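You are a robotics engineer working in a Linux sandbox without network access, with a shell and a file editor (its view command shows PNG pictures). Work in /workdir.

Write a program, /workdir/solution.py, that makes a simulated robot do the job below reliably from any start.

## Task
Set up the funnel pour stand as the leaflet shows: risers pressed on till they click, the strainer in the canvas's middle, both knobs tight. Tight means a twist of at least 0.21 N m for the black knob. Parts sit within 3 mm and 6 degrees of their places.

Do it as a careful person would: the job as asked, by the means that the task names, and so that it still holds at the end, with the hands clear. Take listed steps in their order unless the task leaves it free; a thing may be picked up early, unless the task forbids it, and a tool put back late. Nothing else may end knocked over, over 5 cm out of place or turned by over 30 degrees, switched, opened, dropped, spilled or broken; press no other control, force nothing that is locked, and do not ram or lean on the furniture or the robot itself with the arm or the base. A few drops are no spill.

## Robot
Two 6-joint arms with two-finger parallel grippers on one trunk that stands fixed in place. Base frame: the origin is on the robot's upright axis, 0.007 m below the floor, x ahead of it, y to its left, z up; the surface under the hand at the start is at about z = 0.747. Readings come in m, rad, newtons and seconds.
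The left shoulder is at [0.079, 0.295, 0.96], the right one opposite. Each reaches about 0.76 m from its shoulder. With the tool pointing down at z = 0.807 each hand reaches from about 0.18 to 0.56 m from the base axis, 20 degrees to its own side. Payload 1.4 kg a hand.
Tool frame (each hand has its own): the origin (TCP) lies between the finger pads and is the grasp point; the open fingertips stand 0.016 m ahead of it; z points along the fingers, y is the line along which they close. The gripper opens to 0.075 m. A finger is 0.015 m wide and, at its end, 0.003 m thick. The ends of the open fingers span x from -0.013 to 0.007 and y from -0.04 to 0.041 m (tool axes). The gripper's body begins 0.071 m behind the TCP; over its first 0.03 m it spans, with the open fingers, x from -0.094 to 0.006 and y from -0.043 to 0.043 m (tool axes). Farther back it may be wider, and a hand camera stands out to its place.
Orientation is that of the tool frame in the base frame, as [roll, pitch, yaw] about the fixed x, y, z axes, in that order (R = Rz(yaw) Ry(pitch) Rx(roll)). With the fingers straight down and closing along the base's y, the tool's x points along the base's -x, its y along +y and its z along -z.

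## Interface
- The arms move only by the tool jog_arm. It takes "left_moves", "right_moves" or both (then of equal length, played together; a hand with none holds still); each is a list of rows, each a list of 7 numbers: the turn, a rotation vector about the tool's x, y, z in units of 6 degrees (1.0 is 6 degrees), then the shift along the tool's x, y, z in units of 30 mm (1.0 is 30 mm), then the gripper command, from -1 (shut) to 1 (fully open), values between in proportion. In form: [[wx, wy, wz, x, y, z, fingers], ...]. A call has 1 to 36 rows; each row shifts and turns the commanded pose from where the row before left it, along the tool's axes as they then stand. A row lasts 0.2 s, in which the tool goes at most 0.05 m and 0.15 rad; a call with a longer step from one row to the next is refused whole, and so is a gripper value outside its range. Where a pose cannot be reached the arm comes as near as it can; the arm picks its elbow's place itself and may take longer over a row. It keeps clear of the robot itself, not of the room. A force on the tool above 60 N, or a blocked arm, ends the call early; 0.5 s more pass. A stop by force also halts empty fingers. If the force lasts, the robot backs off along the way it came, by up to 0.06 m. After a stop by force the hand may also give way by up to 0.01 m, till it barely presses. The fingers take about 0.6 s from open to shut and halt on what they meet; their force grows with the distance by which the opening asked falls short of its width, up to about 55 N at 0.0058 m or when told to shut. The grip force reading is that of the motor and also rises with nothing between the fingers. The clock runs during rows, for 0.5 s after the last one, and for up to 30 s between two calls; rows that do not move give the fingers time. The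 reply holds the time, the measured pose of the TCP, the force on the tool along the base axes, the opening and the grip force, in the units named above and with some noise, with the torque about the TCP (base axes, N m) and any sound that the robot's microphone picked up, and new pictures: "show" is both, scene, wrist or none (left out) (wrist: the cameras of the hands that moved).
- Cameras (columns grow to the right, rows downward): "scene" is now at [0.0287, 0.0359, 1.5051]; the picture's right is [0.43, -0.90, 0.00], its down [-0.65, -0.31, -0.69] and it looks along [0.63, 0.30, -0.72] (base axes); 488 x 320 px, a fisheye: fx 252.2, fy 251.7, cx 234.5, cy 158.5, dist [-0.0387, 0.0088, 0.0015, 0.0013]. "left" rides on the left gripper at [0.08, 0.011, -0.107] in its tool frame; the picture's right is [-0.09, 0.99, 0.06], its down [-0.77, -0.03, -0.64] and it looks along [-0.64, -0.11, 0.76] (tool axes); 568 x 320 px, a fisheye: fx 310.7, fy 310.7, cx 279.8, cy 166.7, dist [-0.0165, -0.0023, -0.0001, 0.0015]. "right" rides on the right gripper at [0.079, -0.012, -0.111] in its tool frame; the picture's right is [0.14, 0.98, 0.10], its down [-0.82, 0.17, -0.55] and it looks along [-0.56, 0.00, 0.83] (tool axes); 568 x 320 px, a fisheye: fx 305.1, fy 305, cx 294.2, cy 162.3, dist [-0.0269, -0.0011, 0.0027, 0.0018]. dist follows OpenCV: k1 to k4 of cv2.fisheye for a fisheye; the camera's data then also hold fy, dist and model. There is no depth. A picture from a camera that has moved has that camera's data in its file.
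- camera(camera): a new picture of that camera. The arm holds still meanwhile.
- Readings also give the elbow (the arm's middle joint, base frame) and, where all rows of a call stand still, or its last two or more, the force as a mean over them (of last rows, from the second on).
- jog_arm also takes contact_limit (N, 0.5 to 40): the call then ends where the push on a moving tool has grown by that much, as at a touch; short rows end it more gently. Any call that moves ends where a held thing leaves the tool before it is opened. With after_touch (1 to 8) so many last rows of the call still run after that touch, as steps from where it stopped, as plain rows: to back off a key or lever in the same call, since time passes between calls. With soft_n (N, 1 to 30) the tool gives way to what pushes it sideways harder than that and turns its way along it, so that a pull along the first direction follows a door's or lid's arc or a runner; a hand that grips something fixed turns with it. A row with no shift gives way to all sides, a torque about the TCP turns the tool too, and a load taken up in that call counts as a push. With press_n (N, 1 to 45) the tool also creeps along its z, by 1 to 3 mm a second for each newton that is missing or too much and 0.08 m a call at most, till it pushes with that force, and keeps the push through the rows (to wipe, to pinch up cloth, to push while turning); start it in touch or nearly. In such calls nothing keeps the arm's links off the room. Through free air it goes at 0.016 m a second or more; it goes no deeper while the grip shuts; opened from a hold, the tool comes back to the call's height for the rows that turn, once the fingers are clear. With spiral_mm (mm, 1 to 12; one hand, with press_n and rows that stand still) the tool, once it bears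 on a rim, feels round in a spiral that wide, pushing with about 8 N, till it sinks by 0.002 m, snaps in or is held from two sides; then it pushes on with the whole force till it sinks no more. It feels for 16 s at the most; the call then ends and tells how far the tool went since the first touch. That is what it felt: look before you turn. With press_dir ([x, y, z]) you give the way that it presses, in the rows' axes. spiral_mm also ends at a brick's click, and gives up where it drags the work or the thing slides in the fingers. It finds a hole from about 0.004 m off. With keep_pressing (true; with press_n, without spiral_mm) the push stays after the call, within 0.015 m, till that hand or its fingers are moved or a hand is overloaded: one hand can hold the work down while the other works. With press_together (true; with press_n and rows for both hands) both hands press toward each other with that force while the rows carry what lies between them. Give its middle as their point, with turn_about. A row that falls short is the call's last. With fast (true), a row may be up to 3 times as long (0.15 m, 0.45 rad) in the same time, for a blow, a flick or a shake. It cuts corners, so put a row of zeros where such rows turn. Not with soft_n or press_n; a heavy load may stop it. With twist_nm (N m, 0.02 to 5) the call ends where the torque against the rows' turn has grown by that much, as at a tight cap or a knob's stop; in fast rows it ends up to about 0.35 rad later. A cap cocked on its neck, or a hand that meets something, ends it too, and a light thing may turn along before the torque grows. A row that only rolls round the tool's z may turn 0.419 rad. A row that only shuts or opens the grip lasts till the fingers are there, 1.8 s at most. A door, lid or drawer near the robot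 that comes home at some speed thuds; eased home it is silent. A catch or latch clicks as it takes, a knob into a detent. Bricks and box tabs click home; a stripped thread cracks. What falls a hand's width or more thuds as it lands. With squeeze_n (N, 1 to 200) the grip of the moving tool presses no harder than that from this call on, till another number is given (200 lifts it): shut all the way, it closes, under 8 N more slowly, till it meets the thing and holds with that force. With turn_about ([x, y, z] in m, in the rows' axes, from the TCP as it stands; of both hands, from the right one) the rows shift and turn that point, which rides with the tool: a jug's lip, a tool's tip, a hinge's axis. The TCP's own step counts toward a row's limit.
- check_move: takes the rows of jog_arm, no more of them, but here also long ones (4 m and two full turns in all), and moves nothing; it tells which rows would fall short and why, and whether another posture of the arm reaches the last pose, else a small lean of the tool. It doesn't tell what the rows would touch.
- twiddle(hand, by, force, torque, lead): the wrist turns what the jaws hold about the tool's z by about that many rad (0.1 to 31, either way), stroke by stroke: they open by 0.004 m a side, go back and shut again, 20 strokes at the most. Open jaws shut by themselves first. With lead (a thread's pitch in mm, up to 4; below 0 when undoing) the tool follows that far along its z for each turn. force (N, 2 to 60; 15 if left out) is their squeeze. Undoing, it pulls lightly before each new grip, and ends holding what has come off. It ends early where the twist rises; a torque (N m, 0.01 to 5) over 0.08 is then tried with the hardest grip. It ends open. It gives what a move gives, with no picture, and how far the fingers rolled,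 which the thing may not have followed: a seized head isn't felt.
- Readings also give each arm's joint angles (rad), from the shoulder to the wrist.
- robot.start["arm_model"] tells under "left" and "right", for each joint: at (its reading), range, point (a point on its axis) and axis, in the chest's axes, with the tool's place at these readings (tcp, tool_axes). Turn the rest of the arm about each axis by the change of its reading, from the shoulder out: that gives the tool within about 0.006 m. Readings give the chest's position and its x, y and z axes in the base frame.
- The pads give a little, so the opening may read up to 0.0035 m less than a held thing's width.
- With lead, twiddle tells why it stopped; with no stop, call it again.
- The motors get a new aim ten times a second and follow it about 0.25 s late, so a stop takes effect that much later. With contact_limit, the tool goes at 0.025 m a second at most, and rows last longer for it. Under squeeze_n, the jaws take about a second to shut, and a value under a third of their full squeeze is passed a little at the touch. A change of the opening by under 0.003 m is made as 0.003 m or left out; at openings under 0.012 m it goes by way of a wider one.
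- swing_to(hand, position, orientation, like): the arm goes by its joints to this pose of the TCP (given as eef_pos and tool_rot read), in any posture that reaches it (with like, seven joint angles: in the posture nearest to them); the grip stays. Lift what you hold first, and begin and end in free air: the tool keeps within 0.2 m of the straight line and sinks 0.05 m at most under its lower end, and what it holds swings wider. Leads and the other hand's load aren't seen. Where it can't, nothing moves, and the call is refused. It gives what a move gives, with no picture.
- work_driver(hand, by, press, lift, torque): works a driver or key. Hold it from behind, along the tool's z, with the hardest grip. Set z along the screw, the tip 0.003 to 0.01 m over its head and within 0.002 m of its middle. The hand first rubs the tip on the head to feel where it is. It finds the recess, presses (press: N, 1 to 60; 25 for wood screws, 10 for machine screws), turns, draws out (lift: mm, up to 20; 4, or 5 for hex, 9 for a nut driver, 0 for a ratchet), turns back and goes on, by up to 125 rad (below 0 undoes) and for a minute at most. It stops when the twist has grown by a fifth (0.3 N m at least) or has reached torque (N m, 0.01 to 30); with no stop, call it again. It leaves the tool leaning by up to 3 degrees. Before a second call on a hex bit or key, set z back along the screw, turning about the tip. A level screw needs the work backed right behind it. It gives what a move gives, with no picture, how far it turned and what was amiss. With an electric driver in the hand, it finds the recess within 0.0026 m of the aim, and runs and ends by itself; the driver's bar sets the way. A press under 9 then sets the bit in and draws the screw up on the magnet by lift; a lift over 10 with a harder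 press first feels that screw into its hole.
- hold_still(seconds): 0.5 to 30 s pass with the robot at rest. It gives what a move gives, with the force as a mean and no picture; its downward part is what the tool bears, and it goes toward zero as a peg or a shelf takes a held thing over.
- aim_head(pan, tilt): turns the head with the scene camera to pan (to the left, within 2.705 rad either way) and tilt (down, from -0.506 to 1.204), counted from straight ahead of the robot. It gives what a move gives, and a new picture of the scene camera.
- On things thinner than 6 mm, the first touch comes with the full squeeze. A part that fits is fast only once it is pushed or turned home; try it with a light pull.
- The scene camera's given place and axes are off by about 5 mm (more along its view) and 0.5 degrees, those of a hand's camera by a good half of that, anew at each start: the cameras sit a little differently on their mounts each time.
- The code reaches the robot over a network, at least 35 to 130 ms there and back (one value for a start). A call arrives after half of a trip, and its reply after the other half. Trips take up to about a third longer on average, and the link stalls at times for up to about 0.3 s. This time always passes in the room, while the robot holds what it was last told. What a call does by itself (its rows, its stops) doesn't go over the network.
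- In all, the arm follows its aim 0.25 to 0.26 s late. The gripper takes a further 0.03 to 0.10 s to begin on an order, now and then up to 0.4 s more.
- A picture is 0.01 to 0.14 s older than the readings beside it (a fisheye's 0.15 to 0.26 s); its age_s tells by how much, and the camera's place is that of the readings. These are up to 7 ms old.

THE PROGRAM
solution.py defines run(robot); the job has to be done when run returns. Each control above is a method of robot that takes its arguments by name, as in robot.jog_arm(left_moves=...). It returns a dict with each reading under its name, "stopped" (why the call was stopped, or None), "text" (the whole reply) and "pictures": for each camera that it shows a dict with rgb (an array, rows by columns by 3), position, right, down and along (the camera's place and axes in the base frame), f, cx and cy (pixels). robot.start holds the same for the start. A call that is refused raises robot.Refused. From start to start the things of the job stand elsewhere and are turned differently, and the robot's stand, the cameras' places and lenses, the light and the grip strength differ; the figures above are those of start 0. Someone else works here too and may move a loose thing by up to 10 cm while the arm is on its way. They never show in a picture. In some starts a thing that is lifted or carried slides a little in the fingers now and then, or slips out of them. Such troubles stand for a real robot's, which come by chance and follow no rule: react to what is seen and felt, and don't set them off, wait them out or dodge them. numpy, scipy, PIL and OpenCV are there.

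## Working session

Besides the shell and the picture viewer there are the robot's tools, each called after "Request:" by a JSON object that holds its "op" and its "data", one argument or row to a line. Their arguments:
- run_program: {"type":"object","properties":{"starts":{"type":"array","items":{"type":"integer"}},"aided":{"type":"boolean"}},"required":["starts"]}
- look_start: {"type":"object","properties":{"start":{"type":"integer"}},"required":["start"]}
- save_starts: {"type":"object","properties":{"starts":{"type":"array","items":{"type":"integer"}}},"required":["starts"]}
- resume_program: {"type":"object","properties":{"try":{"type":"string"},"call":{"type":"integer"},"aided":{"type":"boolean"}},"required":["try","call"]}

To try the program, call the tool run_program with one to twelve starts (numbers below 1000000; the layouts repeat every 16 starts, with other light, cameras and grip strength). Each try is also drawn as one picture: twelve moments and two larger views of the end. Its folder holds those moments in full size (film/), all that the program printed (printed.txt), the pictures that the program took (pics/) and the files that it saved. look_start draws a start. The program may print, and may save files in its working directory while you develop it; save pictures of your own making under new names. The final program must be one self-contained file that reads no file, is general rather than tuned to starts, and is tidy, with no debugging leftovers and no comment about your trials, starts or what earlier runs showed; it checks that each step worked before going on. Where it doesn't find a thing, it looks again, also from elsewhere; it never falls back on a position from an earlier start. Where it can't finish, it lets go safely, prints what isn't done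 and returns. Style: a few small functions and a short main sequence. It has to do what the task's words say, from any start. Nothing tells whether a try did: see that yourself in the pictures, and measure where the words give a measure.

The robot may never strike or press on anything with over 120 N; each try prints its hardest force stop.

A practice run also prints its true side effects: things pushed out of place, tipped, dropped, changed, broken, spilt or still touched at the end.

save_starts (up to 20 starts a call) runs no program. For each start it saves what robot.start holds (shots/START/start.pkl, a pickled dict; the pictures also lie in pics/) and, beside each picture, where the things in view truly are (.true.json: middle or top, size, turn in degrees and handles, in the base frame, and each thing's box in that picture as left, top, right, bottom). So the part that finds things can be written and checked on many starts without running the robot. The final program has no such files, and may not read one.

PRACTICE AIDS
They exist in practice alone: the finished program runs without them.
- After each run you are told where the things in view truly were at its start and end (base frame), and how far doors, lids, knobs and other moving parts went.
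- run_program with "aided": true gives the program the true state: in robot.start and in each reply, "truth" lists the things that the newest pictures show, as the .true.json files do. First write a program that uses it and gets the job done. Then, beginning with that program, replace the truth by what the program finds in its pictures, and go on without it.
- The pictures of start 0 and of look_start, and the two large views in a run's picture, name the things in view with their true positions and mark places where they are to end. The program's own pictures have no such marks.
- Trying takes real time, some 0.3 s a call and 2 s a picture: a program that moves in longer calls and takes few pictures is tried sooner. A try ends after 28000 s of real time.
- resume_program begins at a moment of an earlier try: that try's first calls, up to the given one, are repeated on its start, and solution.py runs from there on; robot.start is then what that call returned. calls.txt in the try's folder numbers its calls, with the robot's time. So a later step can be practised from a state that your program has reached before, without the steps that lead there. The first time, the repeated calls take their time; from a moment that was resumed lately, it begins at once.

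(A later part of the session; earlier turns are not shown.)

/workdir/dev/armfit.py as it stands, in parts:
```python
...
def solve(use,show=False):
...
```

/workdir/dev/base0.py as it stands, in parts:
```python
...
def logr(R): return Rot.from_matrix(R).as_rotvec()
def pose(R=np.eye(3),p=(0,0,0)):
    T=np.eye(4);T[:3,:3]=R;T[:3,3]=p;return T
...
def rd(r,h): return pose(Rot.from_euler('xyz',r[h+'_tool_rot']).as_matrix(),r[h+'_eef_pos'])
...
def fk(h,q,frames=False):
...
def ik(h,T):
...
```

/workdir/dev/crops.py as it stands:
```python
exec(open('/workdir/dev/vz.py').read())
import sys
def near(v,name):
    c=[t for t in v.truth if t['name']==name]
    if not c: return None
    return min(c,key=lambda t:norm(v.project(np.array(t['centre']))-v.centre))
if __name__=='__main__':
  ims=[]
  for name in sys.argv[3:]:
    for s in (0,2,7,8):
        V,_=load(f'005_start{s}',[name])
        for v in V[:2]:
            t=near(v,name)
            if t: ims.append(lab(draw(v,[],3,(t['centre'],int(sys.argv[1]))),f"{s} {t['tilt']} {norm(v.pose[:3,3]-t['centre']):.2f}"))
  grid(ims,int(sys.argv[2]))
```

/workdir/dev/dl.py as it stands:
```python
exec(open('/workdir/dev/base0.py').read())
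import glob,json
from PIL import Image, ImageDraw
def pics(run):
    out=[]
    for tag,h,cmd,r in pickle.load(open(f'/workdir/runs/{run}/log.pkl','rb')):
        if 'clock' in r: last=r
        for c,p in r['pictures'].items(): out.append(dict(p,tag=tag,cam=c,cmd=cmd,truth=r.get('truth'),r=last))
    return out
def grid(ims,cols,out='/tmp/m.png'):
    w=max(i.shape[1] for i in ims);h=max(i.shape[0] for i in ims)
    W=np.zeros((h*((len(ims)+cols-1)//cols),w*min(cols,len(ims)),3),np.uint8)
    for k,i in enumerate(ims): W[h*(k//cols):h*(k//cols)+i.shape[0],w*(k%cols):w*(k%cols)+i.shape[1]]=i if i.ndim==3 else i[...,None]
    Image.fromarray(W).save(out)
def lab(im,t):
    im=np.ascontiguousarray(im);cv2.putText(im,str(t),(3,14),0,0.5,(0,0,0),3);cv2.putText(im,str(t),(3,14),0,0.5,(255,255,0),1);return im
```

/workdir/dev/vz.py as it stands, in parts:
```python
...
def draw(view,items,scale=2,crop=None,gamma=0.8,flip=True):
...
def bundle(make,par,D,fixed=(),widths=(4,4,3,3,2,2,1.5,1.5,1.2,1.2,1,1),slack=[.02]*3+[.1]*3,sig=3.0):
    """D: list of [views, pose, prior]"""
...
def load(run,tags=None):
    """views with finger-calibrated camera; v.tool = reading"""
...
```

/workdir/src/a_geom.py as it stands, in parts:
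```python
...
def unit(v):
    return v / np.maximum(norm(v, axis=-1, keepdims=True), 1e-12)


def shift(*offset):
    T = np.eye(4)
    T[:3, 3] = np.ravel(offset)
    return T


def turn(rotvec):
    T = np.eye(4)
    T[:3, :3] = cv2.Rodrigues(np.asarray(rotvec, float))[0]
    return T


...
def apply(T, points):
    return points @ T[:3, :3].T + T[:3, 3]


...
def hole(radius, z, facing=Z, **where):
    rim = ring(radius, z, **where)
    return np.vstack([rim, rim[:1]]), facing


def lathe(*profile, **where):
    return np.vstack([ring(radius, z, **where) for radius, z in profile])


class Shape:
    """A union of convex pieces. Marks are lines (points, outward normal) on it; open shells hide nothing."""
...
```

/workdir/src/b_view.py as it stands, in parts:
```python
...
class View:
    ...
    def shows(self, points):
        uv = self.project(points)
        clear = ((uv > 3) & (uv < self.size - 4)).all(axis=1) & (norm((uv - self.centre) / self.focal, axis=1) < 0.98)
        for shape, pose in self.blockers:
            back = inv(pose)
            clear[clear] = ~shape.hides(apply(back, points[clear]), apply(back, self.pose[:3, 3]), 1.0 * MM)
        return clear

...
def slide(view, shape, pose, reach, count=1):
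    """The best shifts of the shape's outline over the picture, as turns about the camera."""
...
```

View /tmp/m.png

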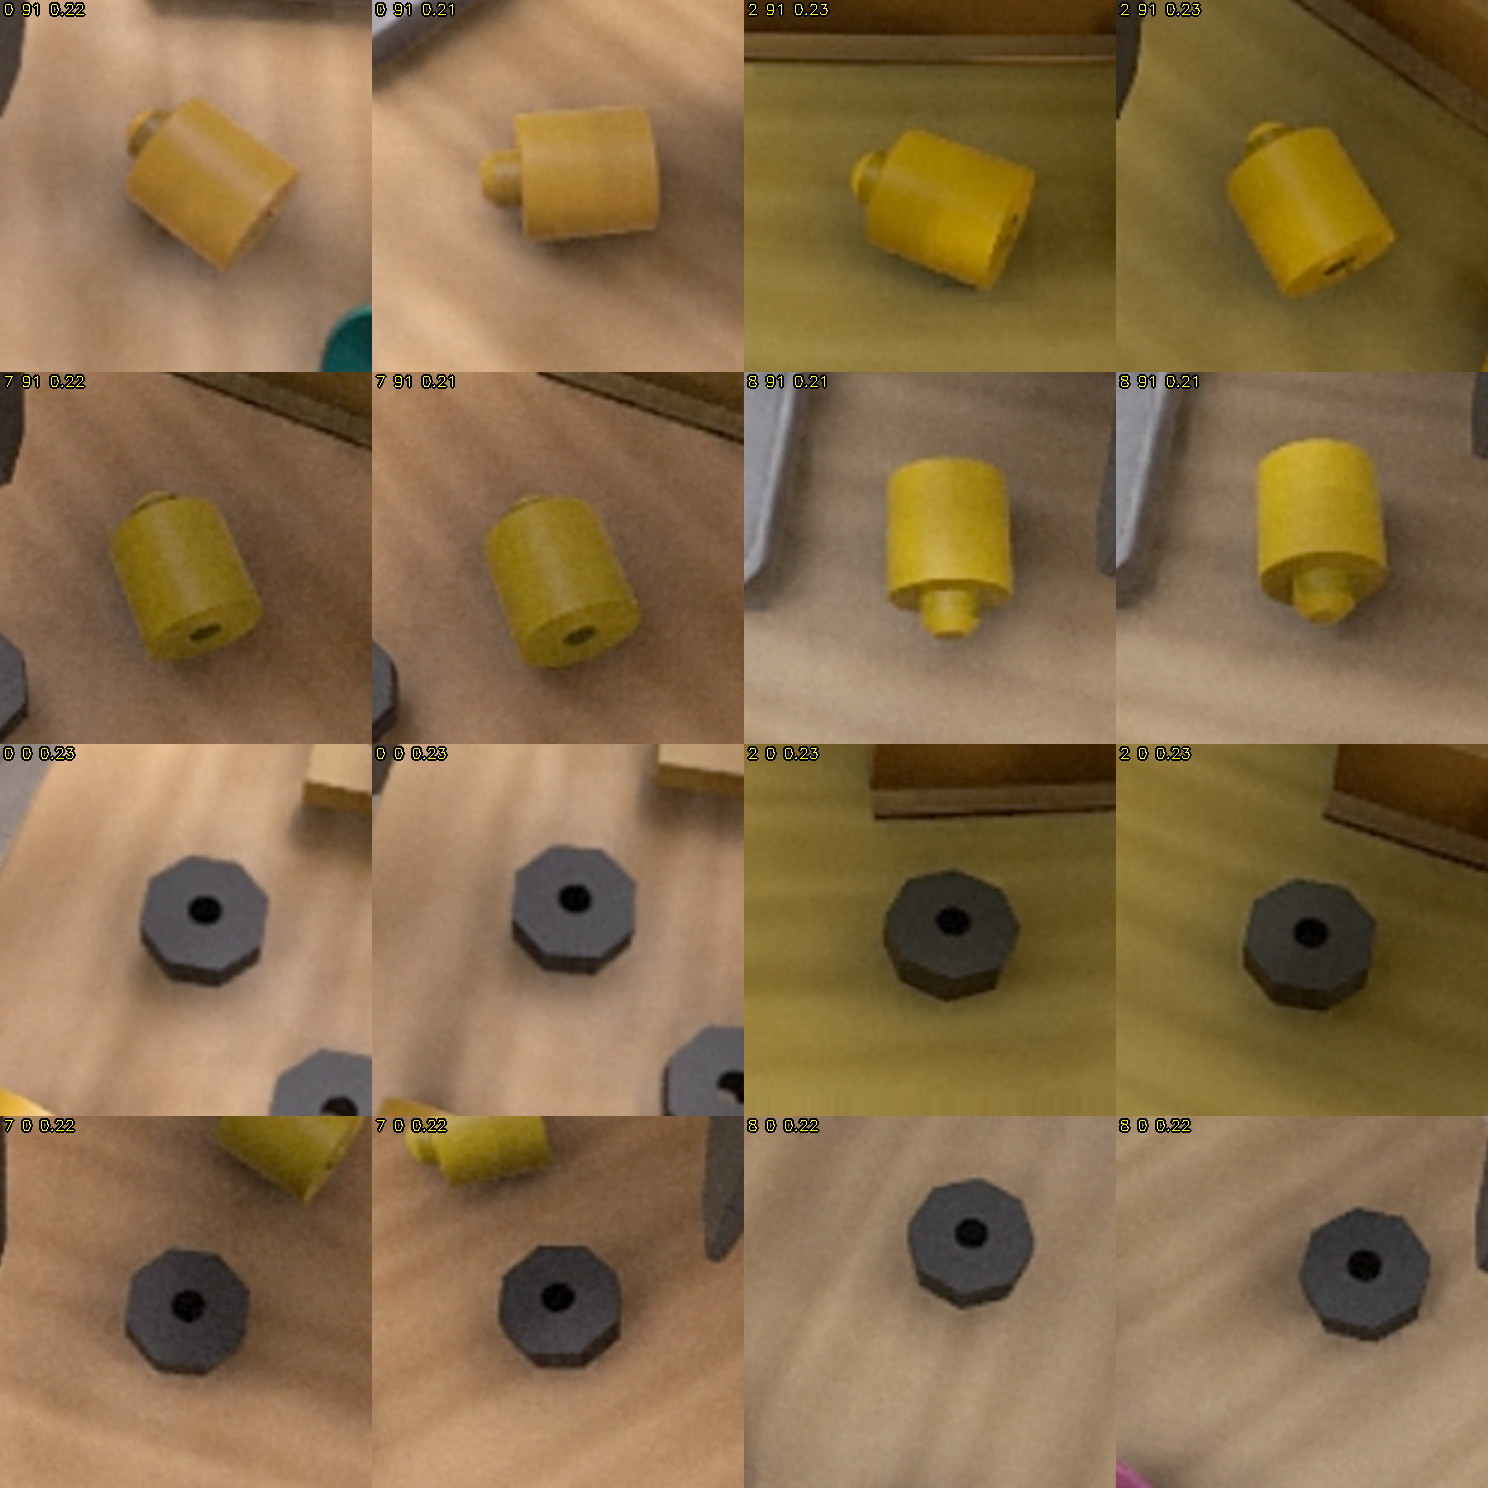

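```bash
cd /workdir && sed -i 's/draw(v,\[\],3,/draw(v,[],2,/' dev/crops.py && python3 dev/crops.py 80 6 "purple funnel" "white funnel" "teal funnel" "pink strainer"
```

```text
(no output)
```

View /tmp/m.png

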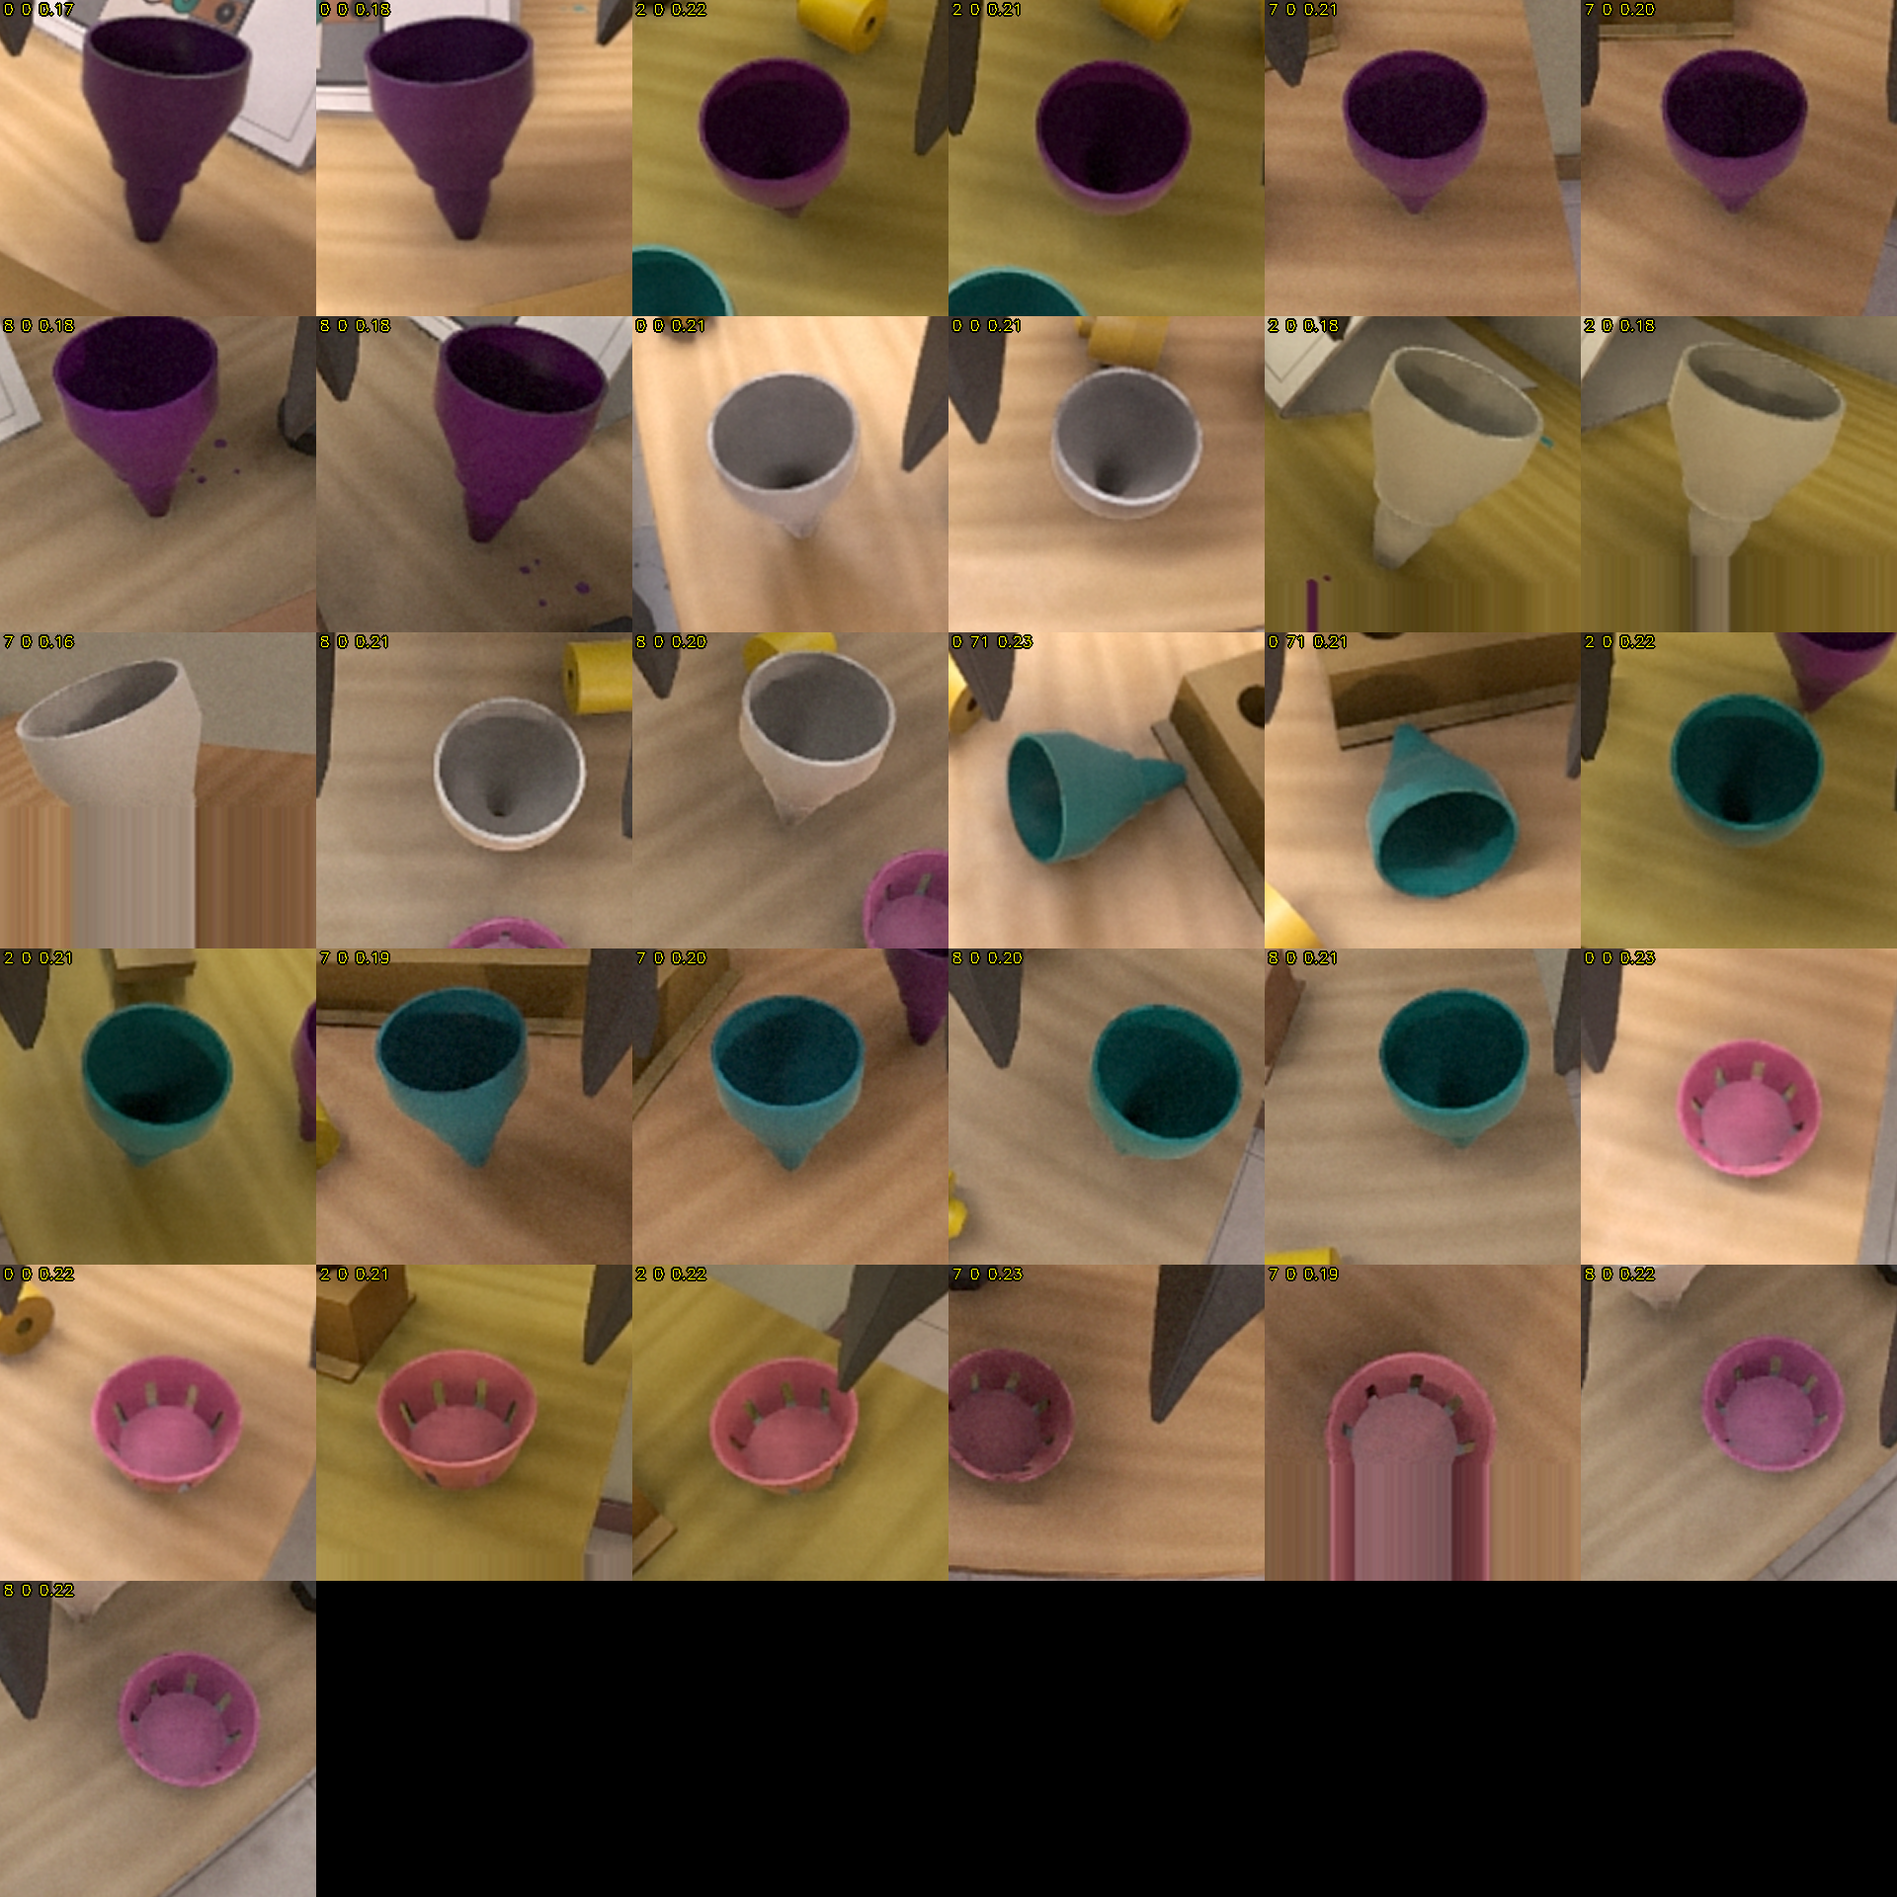

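```bash
cd /workdir && cat > /tmp/t.py <<'E'
exec(open('/workdir/dev/vz.py').read())
ims=[]
for name,n in (("square post",1),("oak bridge",1),("primed canvas",1),("funnel stand",2)):
    for s in (0,2,7,8):
        V,_=load(f'005_start{s}',[name])
        for v in V[:n]: ims.append(lab(draw(v,[],1),s))
grid(ims,3)
E
python3 /tmp/t.py
```

```text
(no output)
```

View /tmp/m.png

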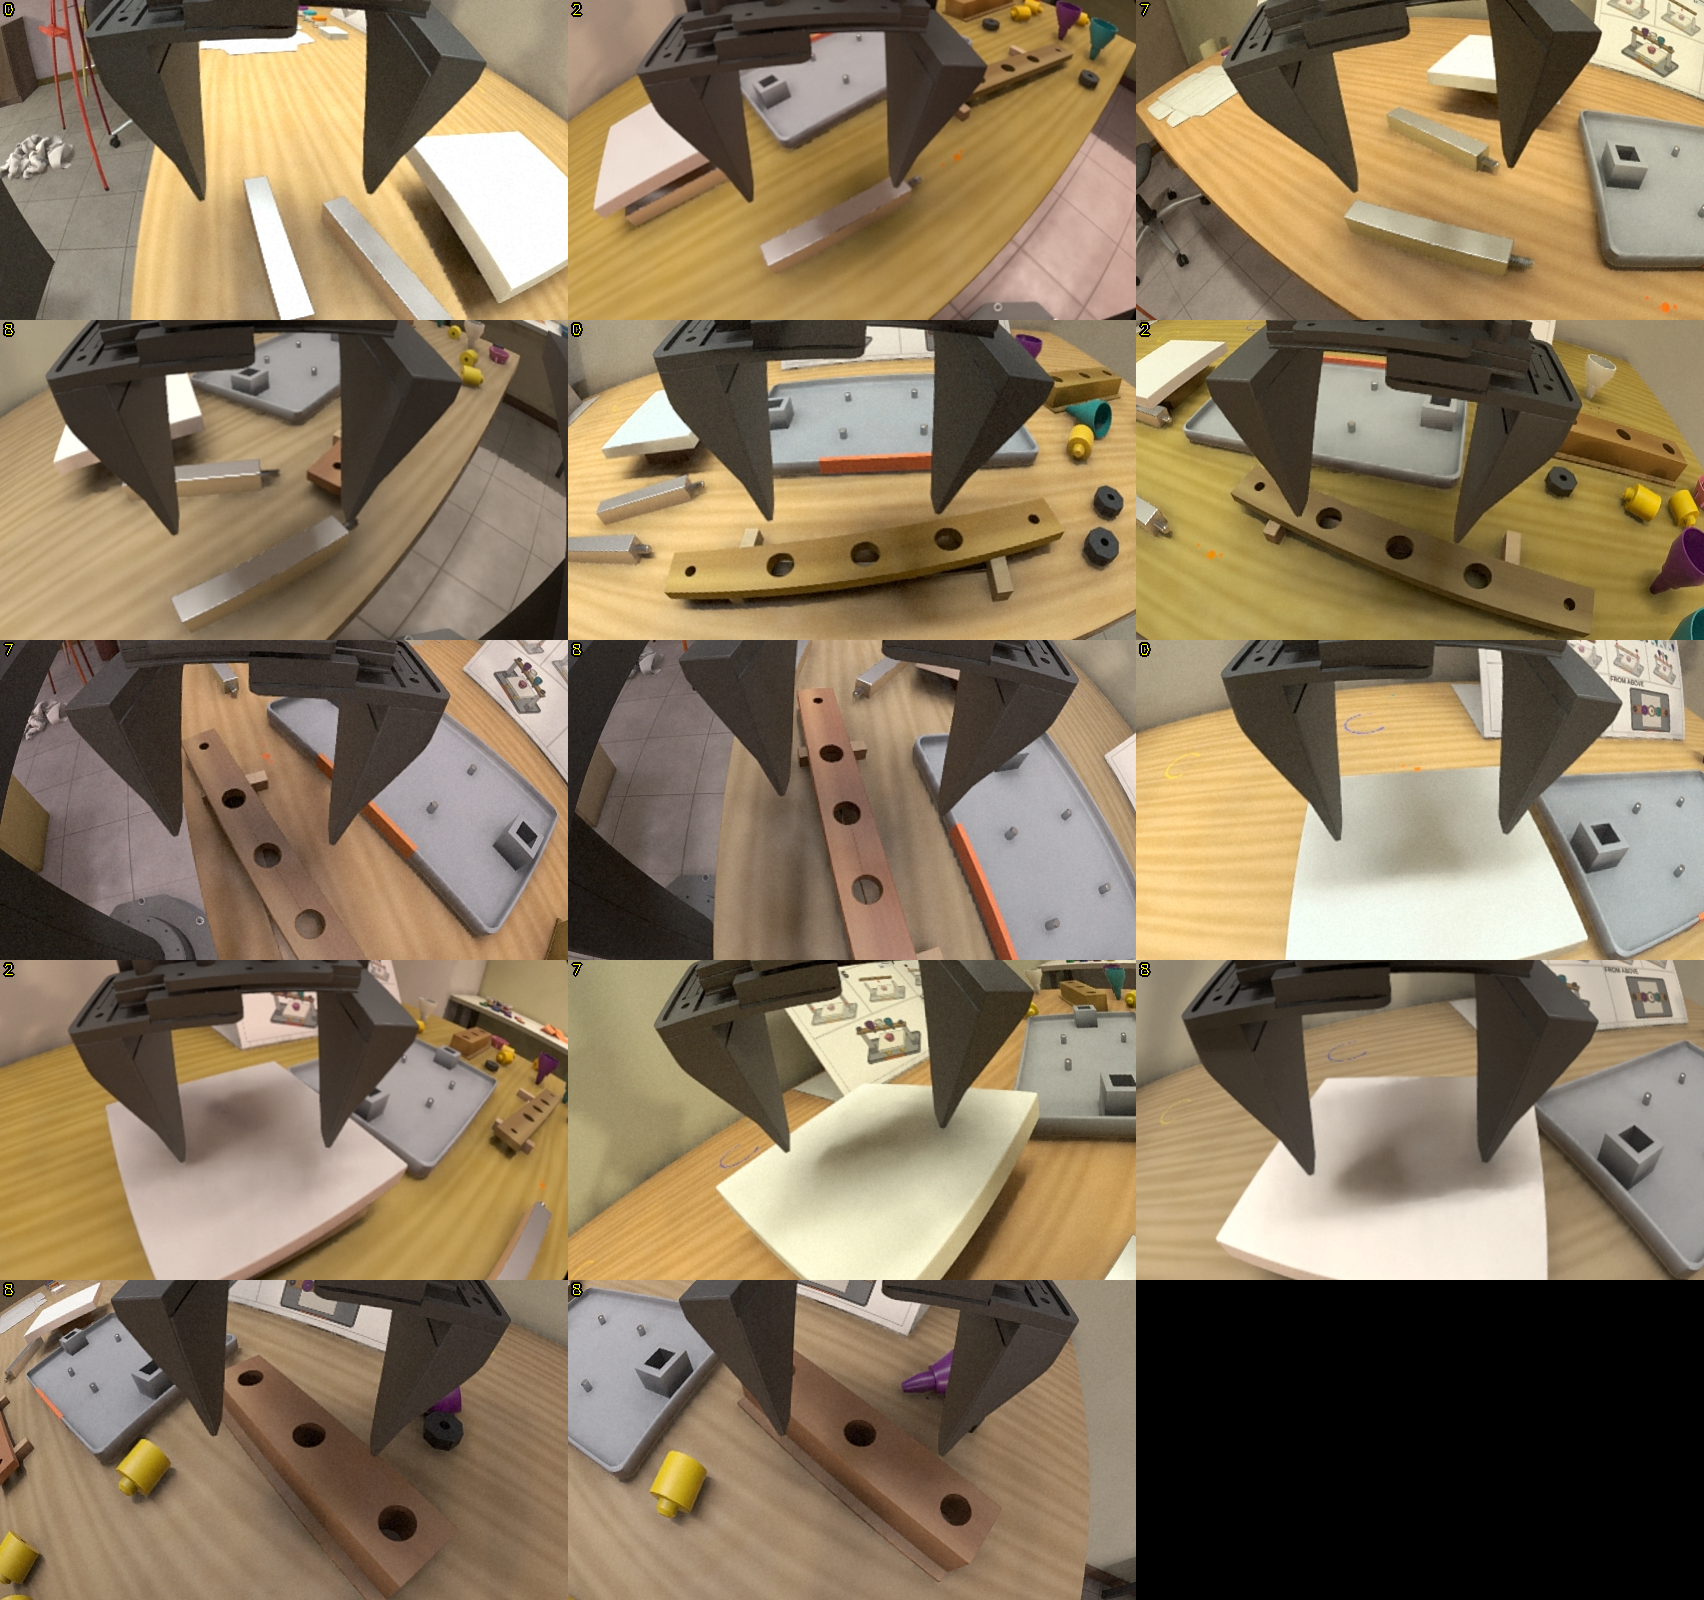

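```bash
cd /workdir && cat > dev/fitparts.py <<'E'
__name__='x'
exec(open('/workdir/dev/crops.py').read())
def riser(r=15,h=30,rn=6.5,hn=36.5,rt=4,H=39,rh=4.2): return Shape([lathe((r,0),(r,h)),lathe((rn,h),(rn,hn),(rt,H))],[hole(rh,0,-Z)],step=50)
def knob(r=16.5,h=16,rh=4.2): return Shape([lathe((r,0),(r,h),sides=8)],[hole(rh,h)],step=4.7)
def funnel(r0=4.5,r1=8,z1=13,z2=22,r2=12,r3=13,z3=28,z4=54,R=23,H=66): return Shape([lathe((r0,0),(r1,z1),(r1,z2+3)),lathe((r1+.5,z2),(r3+.8,z3)),lathe((r3,z3+1),(R,z4),(R,H))],step=3.3)
def strainer(r0=19,R=25.8,H=25): return Shape([lathe((r0,0),(R,H))])
def post(w=10,h=120,r=4,H=142): return Shape([box(w,w,(0,h)),lathe((r,h),(r,H))],step=7.7)
def bridge(L=145,w=18,h=10,a=125,ra=4.4,b=60,rb=10): return Shape([box(L,w,(0,h))],[hole(ra,h,x=s*a) for s in(1,-1)]+[hole(rb,h,x=s*b) for s in (1,0,-1)],step=7.7)
import inspect
def go(make,names,H,fixed,crop,starts=(0,2,7,8),sc=3,nmax=12):
    par={k:v.default for k,v in inspect.signature(make).parameters.items()};S=make(**par);D=[]
    for s in starts:
        V,_=load(f'005_start{s}',names)
        for v in V:
            t=near(v,v.tag)
            if not t: continue
            best=None
            for dy in ((0,90,180,270) if t['tilt']>30 else (0,22.5) if make is knob else (0,)):
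                T=shift(t['centre'])@turn(Z*(t['yaw']+dy)*DEG)@turn(Y*t['tilt']*DEG)@shift(-Z*H/2*MM)
                for M in slide(v,S,T,24,2):
                    r=fit([v],S,M@T,[.01]*3+[.05]*3)
                    if best is None or r[1]>best[1]: best=r
            if best[1]>.3: D.append([[v],best[0],best[0]])
    par,s=bundle(make,par,D,fixed,slack=[.02]*3+[.1]*3)
    S=make(**par)
    return [lab(draw(d[0][0],[(S,d[1])],sc,(apply(d[1],Z*H/2*MM),crop)),round(x,2)) for d,x in list(zip(D,s))[:nmax]]
ims=go(riser,['yellow riser'],39,['r'],50,nmax=5)+go(knob,['black knob'],16,[],50,nmax=5)+go(funnel,['purple funnel','teal funnel','white funnel'],66,['R'],75,sc=2,nmax=10)+go(strainer,['pink strainer'],25,['R'],50,nmax=5)
grid(ims,5)
ims=go(post,['square post'],142,['w'],110,sc=2,nmax=4)+go(bridge,['oak bridge'],10,['a'],220,sc=1,nmax=4)
grid(ims,4,'/tmp/m2.png')
E
time python3 dev/fitparts.py
```

```text
0.54 {'r': 15, 'h': 30.93, 'rn': 6.76, 'hn': 37.65, 'rt': 3.77, 'H': 40.55, 'rh': 4.62}
0.648 {'r': 17.03, 'h': 11.6, 'rh': 4.28}
0.576 {'r0': 3.74, 'r1': 8.94, 'z1': 16.53, 'z2': 25.3, 'r2': 12.0, 'r3': 12.31, 'z3': 26.74, 'z4': 51.53, 'R': 23, 'H': 66.93}
0.639 {'r0': 18.9, 'R': 25.8, 'H': 22.64}
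0.522 {'w': 10, 'h': 127.82, 'r': 3.55, 'H': 143.59}
0.608 {'L': 144.85, 'w': 17.51, 'h': 10.03, 'a': 125, 'ra': 4.53, 'b': 55.96, 'rb': 9.63}
real	0m24.957s
user	0m24.309s
sys	0m0.541s
```

View /tmp/m.png

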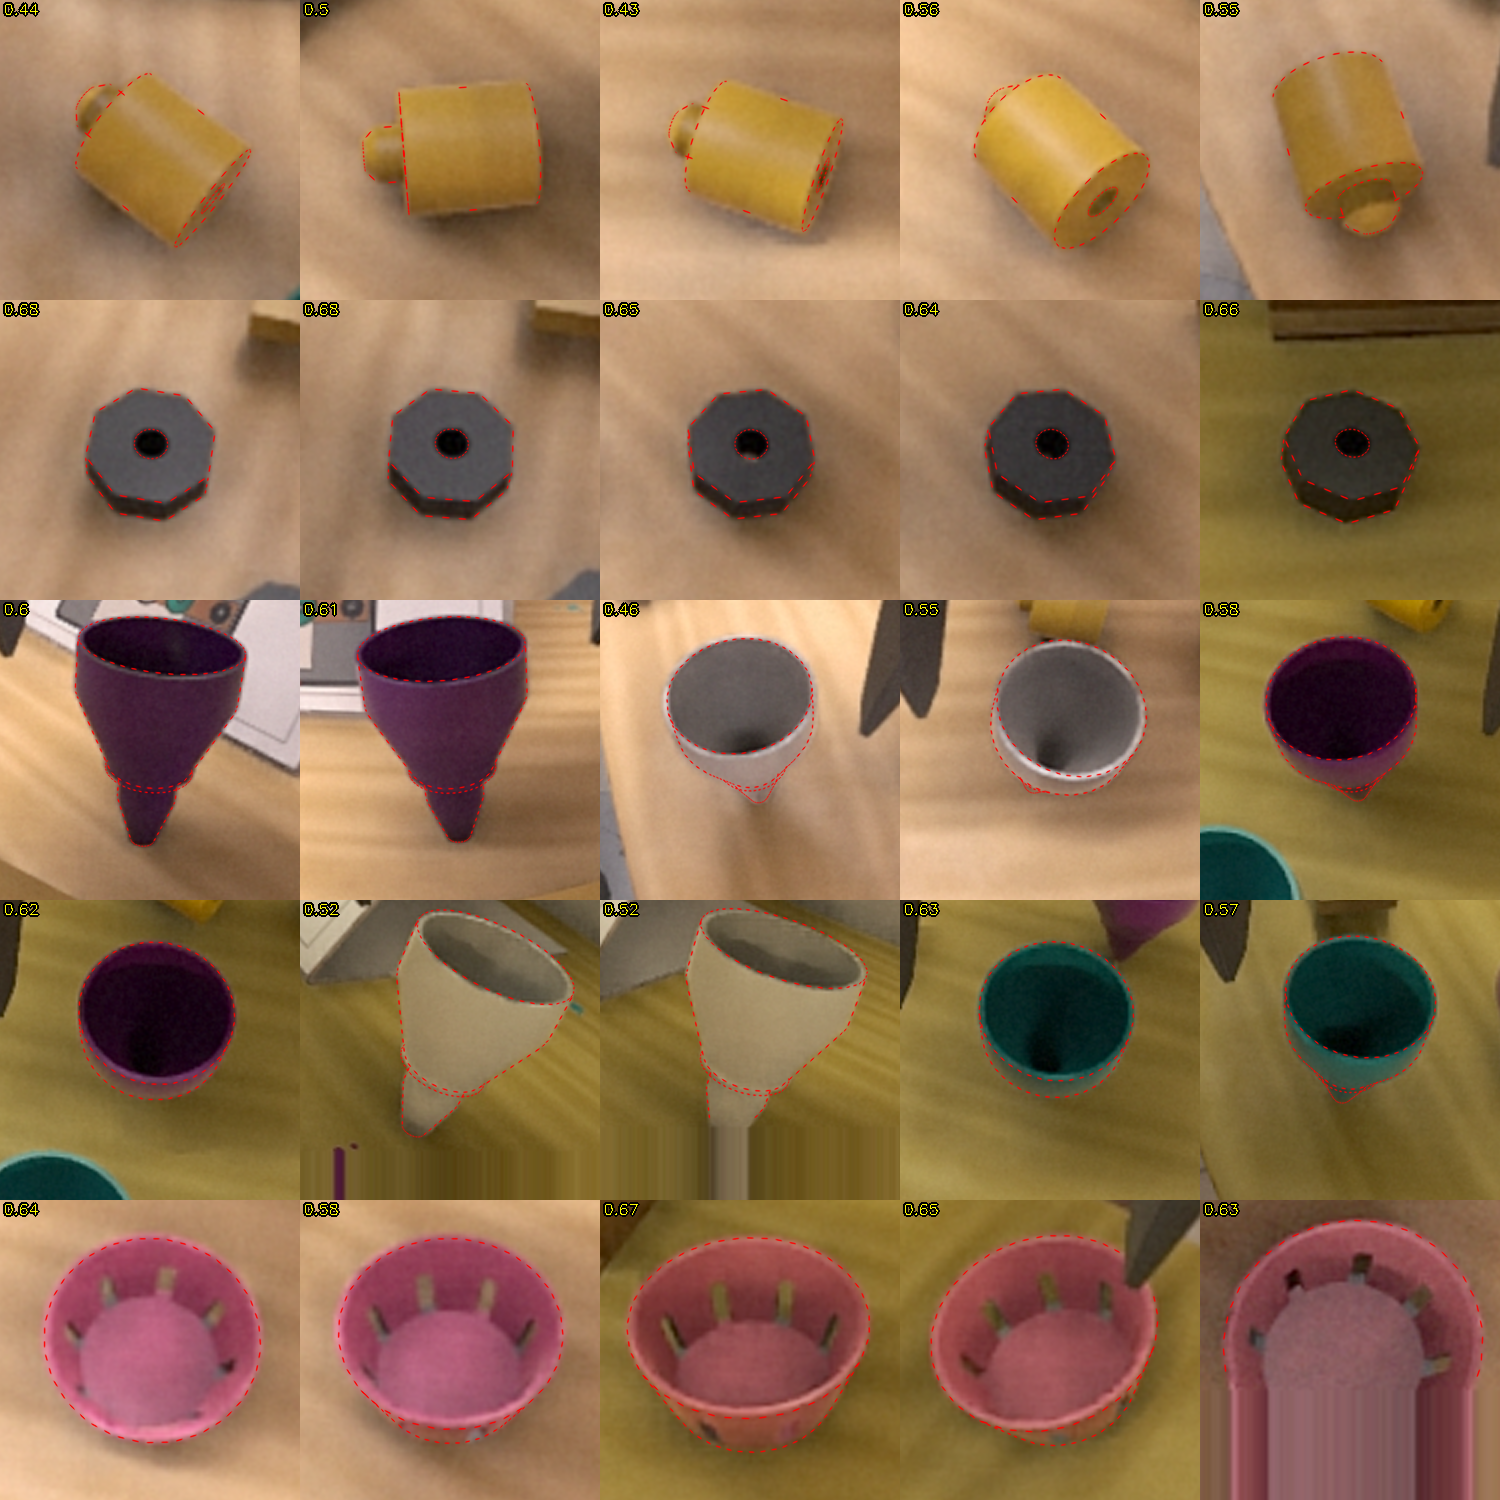

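```bash
cd /workdir && cat > /tmp/t.py <<'E'
exec(open('/workdir/dev/vz.py').read())
c=[];d=[]
for s in (0,2,7,8):
    V,_=load(f'005_start{s}')
    for v in V:
        for t in v.truth:
            p=np.array(t['centre'])
            if t['name']=='black knob' and v.shows(p[None]+[[0,0,0],[.015,0,0],[0,.015,0],[-.015,0,0],[0,-.015,0]]).all():
                e=v.pose[:3,3]-p;c.append((norm(e)*(0.2+unit(e)[2]**2*3),v,p))
            if t['name']=='square post':
                p=p-0.062*np.array([np.cos(t['yaw']*DEG),np.sin(t['yaw']*DEG),0])*np.sign(np.sin(t['yaw']*DEG))
                if v.shows(p[None]+[[0,0,0],[.015,0,0],[0,.015,0],[-.015,0,0],[0,-.015,0]]).all(): d.append((norm(v.pose[:3,3]-p),v,p))
c.sort(key=lambda x:x[0]);d.sort(key=lambda x:x[0])
grid([draw(v,[],5,(p,30),gamma=.6) for _,v,p in c[:4]+d[:4]],4)
E
python3 /tmp/t.py
```

```text
(no output)
```

View /tmp/m.png

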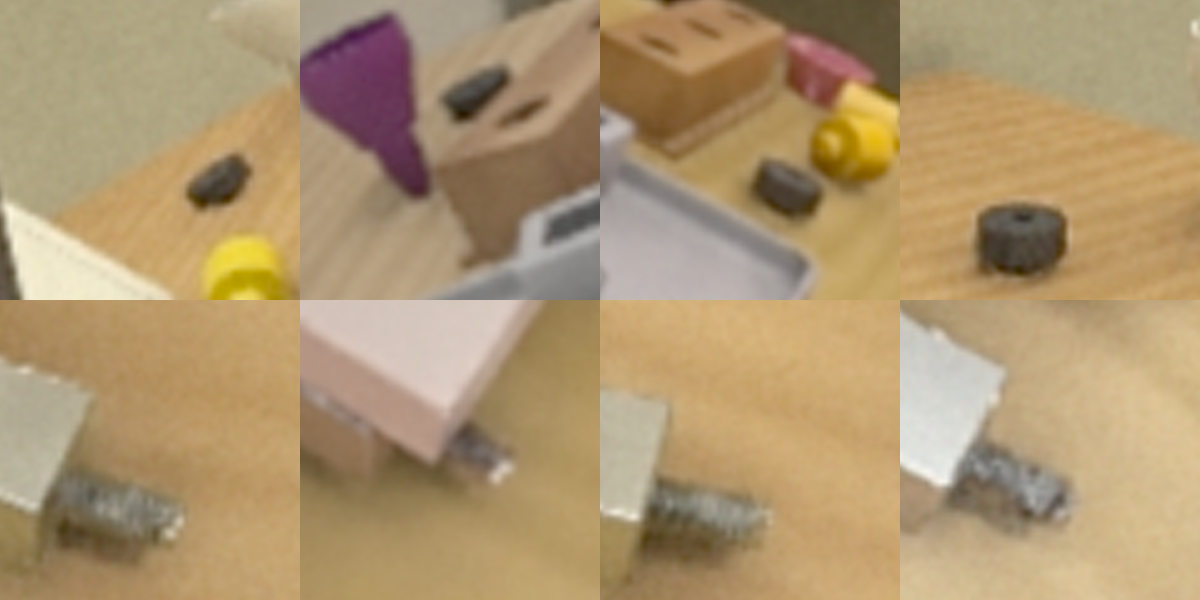

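```bash
cd /workdir && cat > /tmp/t.py <<'E'
exec(open('/workdir/dev/dl.py').read())
def jac(h,q):
    T=fk(h,q);J=[]
    for e in np.eye(6):
        U=fk(h,q+1e-5*e);J.append(np.r_[U[:3,3]-T[:3,3],logr(U[:3,:3]@T[:3,:3].T)]/1e-5)
    return np.array(J).T
for run in ('007_start0','007_start3','008_start0','005_start2','009_start0'):
    L=pickle.load(open(f'/workdir/runs/{run}/log.pkl','rb'));A=[];B=[]
    for tag,h,cmd,r in L:
        if 'clock' not in r: continue
        q=ik(h,rd(r,h));qc=ik(h,cmd)
        if q is None or qc is None or abs(qc-q).max()>.06: continue
        A.append(qc-q);B.append(jac(h,q).T@np.r_[r[h+'_wrist_force'],r[h+'_moment']])
    A,B=np.array(A),np.array(B);print(run,len(A))
    for j in range(6):
        k,c=np.polyfit(A[:,j],B[:,j],1);print('  j',j,'k %.1f c %.2f corr %.2f sdlag %.1f res mrad %.1f'%(k,c,np.corrcoef(A[:,j],B[:,j])[0,1],A[:,j].std()*1e3,(B[:,j]-k*A[:,j]-c).std()/k*1e3))
print(L[5][3]['text'])
E
python3 /tmp/t.py
```

```text
Traceback (most recent call last):
  File "/tmp/t.py", line 8, in <module>
    L=pickle.load(open(f'/workdir/runs/{run}/log.pkl','rb'));A=[];B=[]
                  ~~~~^^^^^^^^^^^^^^^^^^^^^^^^^^^^^^^^^^^^^
FileNotFoundError: [Errno 2] No such file or directory: '/workdir/runs/007_start0/log.pkl'
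```

```bash
cd /workdir && ls runs/*/log.pkl; sed -i "s/('007_start0','007_start3','008_start0','005_start2','009_start0')/[f.split('\/')[3] for f in sorted(glob.glob('\/workdir\/runs\/*\/log.pkl'))][-7:]/" /tmp/t.py; python3 /tmp/t.py
```

```text
runs/003_start0/log.pkl
runs/004_start0/log.pkl
runs/004_start5/log.pkl
runs/005_start0/log.pkl
runs/005_start2/log.pkl
runs/005_start7/log.pkl
runs/005_start8/log.pkl
runs/006_start1/log.pkl
runs/006_start2/log.pkl
runs/006_start8/log.pkl
runs/008_start0/log.pkl
runs/009_start0/log.pklTraceback (most recent call last):
  File "/tmp/t.py", line 11, in <module>
    q=ik(h,rd(r,h));qc=ik(h,cmd)
           ~~^^^^^
  File "<string>", line 16, in rd
KeyError: '_tool_rot'
```

```bash
cd /workdir && sed -i "s/if 'clock' not in r: continue/if 'clock' not in r or not h: continue/; s/\[-7:\]/[3:5]+['008_start0','009_start0']/" /tmp/t.py; python3 /tmp/t.py
```

```text
005_start0 133
  j 0 k -33.3 c 0.01 corr -0.42 sdlag 5.1 res mrad -11.0
  j 1 k -2.0 c 0.03 corr -0.04 sdlag 22.2 res mrad -522.4
  j 2 k -71.4 c -0.21 corr -0.73 sdlag 18.7 res mrad -17.8
  j 3 k 26.4 c -0.37 corr 0.44 sdlag 23.9 res mrad 48.5
  j 4 k -2.4 c -0.00 corr -0.22 sdlag 15.3 res mrad -69.0
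  j 5 k -2.2 c -0.02 corr -0.27 sdlag 18.8 res mrad -66.9
005_start2 123
  j 0 k -30.6 c 0.04 corr -0.39 sdlag 6.2 res mrad -14.8
  j 1 k 6.4 c -0.02 corr 0.11 sdlag 22.9 res mrad 206.2
  j 2 k -63.8 c -0.46 corr -0.61 sdlag 21.0 res mrad -26.9
  j 3 k 24.0 c -0.45 corr 0.38 sdlag 27.6 res mrad 67.3
  j 4 k -2.2 c -0.04 corr -0.18 sdlag 15.9 res mrad -87.1
  j 5 k -2.7 c -0.00 corr -0.28 sdlag 21.3 res mrad -74.4
008_start0 136
  j 0 k -25.2 c -0.10 corr -0.38 sdlag 3.6 res mrad -8.7
  j 1 k -22.0 c 0.11 corr -0.46 sdlag 19.9 res mrad -38.2
  j 2 k -0.8 c -0.40 corr -0.01 sdlag 26.0 res mrad -1781.2
  j 3 k 8.8 c -0.24 corr 0.19 sdlag 21.8 res mrad 115.6
  j 4 k -1.9 c 0.05 corr -0.16 sdlag 8.6 res mrad -52.8
  j 5 k -4.3 c 0.00 corr -0.62 sdlag 8.2 res mrad -10.3
009_start0 43
  j 0 k -51.4 c -0.01 corr -0.50 sdlag 3.2 res mrad -5.6
  j 1 k -0.8 c -0.68 corr -0.01 sdlag 19.1 res mrad -2015.8
  j 2 k -28.2 c -0.66 corr -0.36 sdlag 23.3 res mrad -61.2
  j 3 k 16.2 c -0.06 corr 0.27 sdlag 24.4 res mrad 86.4
  j 4 k -8.6 c -0.00 corr -0.51 sdlag 9.1 res mrad -15.3
  j 5 k -0.7 c 0.02 corr -0.13 sdlag 11.6 res mrad -88.8
clock: 17.7
left_eef_pos: [0.3218, 0.2273, 1.0134]
left_tool_rot: [-3.126, -0.002, 3.139]
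left_wrist_force: [-0.6, 0.2, -0.4]
left_moment: [-0.01, 0.0, 0.0]
left_gripper_width: 0.075
left_gripper_force: 0.0
left_joint angles: [0.225, 0.168, 0.0, 1.51, 1.463, 1.555, 0.222]
left_elbow: [0.1221, 0.2859, 1.22]
right_eef_pos: [0.5995, -0.2031, 0.9192]
right_tool_rot: [-3.133, 0.529, -2.803]
right_wrist_force: [-9.0, -0.7, -2.6]
right_moment: [0.0, -0.08, -0.1]
right_gripper_width: 0.075
right_gripper_force: 0.1
right_joint angles: [0.166, 0.822, 0.0, 0.949, 0.846, 1.492, -0.15]
right_elbow: [0.271, -0.265, 1.14]
right joints allow a turn about the tool's z of: [2.269, -1.92]
chest position: [0.0, 0.0001, 0.96]
chest axes: [[1.0, 0.0, 0.0], [0.0, 1.0, 0.0], [0.0, 0.0, 1.0]]
head pan, tilt: [0.449, 0.803]
```

```bash
cd /workdir && cat > /tmp/t.py <<'E'
exec(open('/workdir/dev/dl.py').read())
def jac(h,q):
    T=fk(h,q);J=[]
    for e in np.eye(6):
        U=fk(h,q+1e-5*e);J.append(np.r_[U[:3,3]-T[:3,3],logr(U[:3,:3]@T[:3,:3].T)]/1e-5)
    return np.array(J).T
D=[]
for run in ('005_start0','005_start2','005_start7'):
    L=pickle.load(open(f'/workdir/runs/{run}/log.pkl','rb'))
    for tag,h,cmd,r in L:
        if 'clock' not in r or not h: continue
        q=ik(h,rd(r,h));qc=ik(h,cmd)
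        if q is None or qc is None or abs(qc-q).max()>.04: continue
        D.append((qc-q,jac(h,q),np.r_[r[h+'_wrist_force'],r[h+'_moment']]))
print(len(D))
for l in (1,.3,.1,.05,.02):
  for lam in (0,.03,.1,.3):
    A=[];B=[]
    for lag,J,w in D:
        S=np.diag([1,1,1,l,l,l]);Js=S@J
        A.append(S@np.linalg.solve(Js@Js.T+lam**2*np.eye(6),Js)*lag);B.append(w)
    A,B=np.array(A),np.array(B);o=''
    for sl in (slice(0,3),slice(3,6)):
        a,b=A[:,sl].reshape(-1,6),B[:,sl].ravel();k=np.linalg.lstsq(a,b,rcond=None)[0];o+=f' {k.round(0)} {np.std(b-a@k):.3f}/{b.std():.3f}'
    print(l,lam,o)
E
python3 /tmp/t.py
```

```text
282
1 0  [-32. -28. -22.  -7.  -5.  -1.] 2.571/4.090 [-2.  0. -1. -1. -4. -3.] 0.048/0.080
1 0.03  [-33. -41. -20. -18.  -6.  -1.] 2.297/4.090 [-2.  0. -0. -2. -4. -3.] 0.046/0.080
1 0.1  [-37. -61. -61.  -8.  -6.  -1.] 2.472/4.090 [-2.  0. -0. -3. -4. -3.] 0.045/0.080
1 0.3  [ -69. -111. -266.    1.  -10.   -2.] 2.919/4.090 [-1.  1.  3. -6. -5. -5.] 0.043/0.080
0.3 0  [-32. -28. -22.  -7.  -5.  -1.] 2.571/4.090 [-2.  0. -1. -1. -4. -3.] 0.048/0.080
0.3 0.03  [-33. -43. -24. -17.  -5.  -0.] 2.295/4.090 [-2.  0. -0. -2. -4. -3.] 0.046/0.080
0.3 0.1  [-37. -64. -76.   0.  -6.   0.] 2.576/4.090 [-2.  0. -0. -4. -5. -4.] 0.044/0.080
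0.3 0.3  [ -52.  -95. -243.   11.   14.    8.] 3.023/4.090 [  1.   0.   1. -12.  -9.  -8.] 0.042/0.080
0.1 0  [-32. -28. -22.  -7.  -5.  -1.] 2.571/4.090 [-2.  0. -1. -1. -4. -3.] 0.048/0.080
0.1 0.03  [-33. -52. -46.  -6.  -4.   1.] 2.413/4.090 [-2. -0.  0. -3. -4. -4.] 0.045/0.080
0.1 0.1  [ -33.  -61. -107.    7.    6.    7.] 2.843/4.090 [ -0.  -0.   0. -14.  -9.  -7.] 0.044/0.080
0.1 0.3  [ -39.  -70. -226.    0.   18.   62.] 3.136/4.090 [ 17.  -2. -15. -66. -48. -37.] 0.043/0.080
0.05 0  [-32. -28. -22.  -7.  -5.  -1.] 2.571/4.090 [-2.  0. -1. -1. -4. -3.] 0.048/0.080
0.05 0.03  [-33. -58. -71.   8.  -0.   3.] 2.627/4.090 [-2. -0. -0. -7. -6. -5.] 0.045/0.080
0.05 0.1  [ -31.  -54. -128.    2.    8.   23.] 2.952/4.090 [  8.   0.  -1. -45. -24. -18.] 0.045/0.080
0.05 0.3  [ -37.  -65. -225.   -2.   18.  110.] 3.154/4.090 [  70.   -9.  -72. -246. -177. -134.] 0.043/0.080
0.02 0  [-32. -28. -22.  -7.  -5.  -1.] 2.571/4.090 [-2.  0. -1. -1. -4. -3.] 0.048/0.080
0.02 0.03  [ -30.  -51. -105.    3.    6.   15.] 2.894/4.090 [  2.   1.  -4. -27. -15. -12.] 0.046/0.080
0.02 0.1  [ -30.  -51. -138.   -1.    8.   54.] 2.992/4.090 [  59.    3.  -19. -256. -124.  -93.] 0.045/0.080
0.02 0.3  [ -37.  -64. -224.   -3.   17.  133.] 3.159/4.090 [  438.   -60.  -472. -1511. -1081.  -810.] 0.043/0.080
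```

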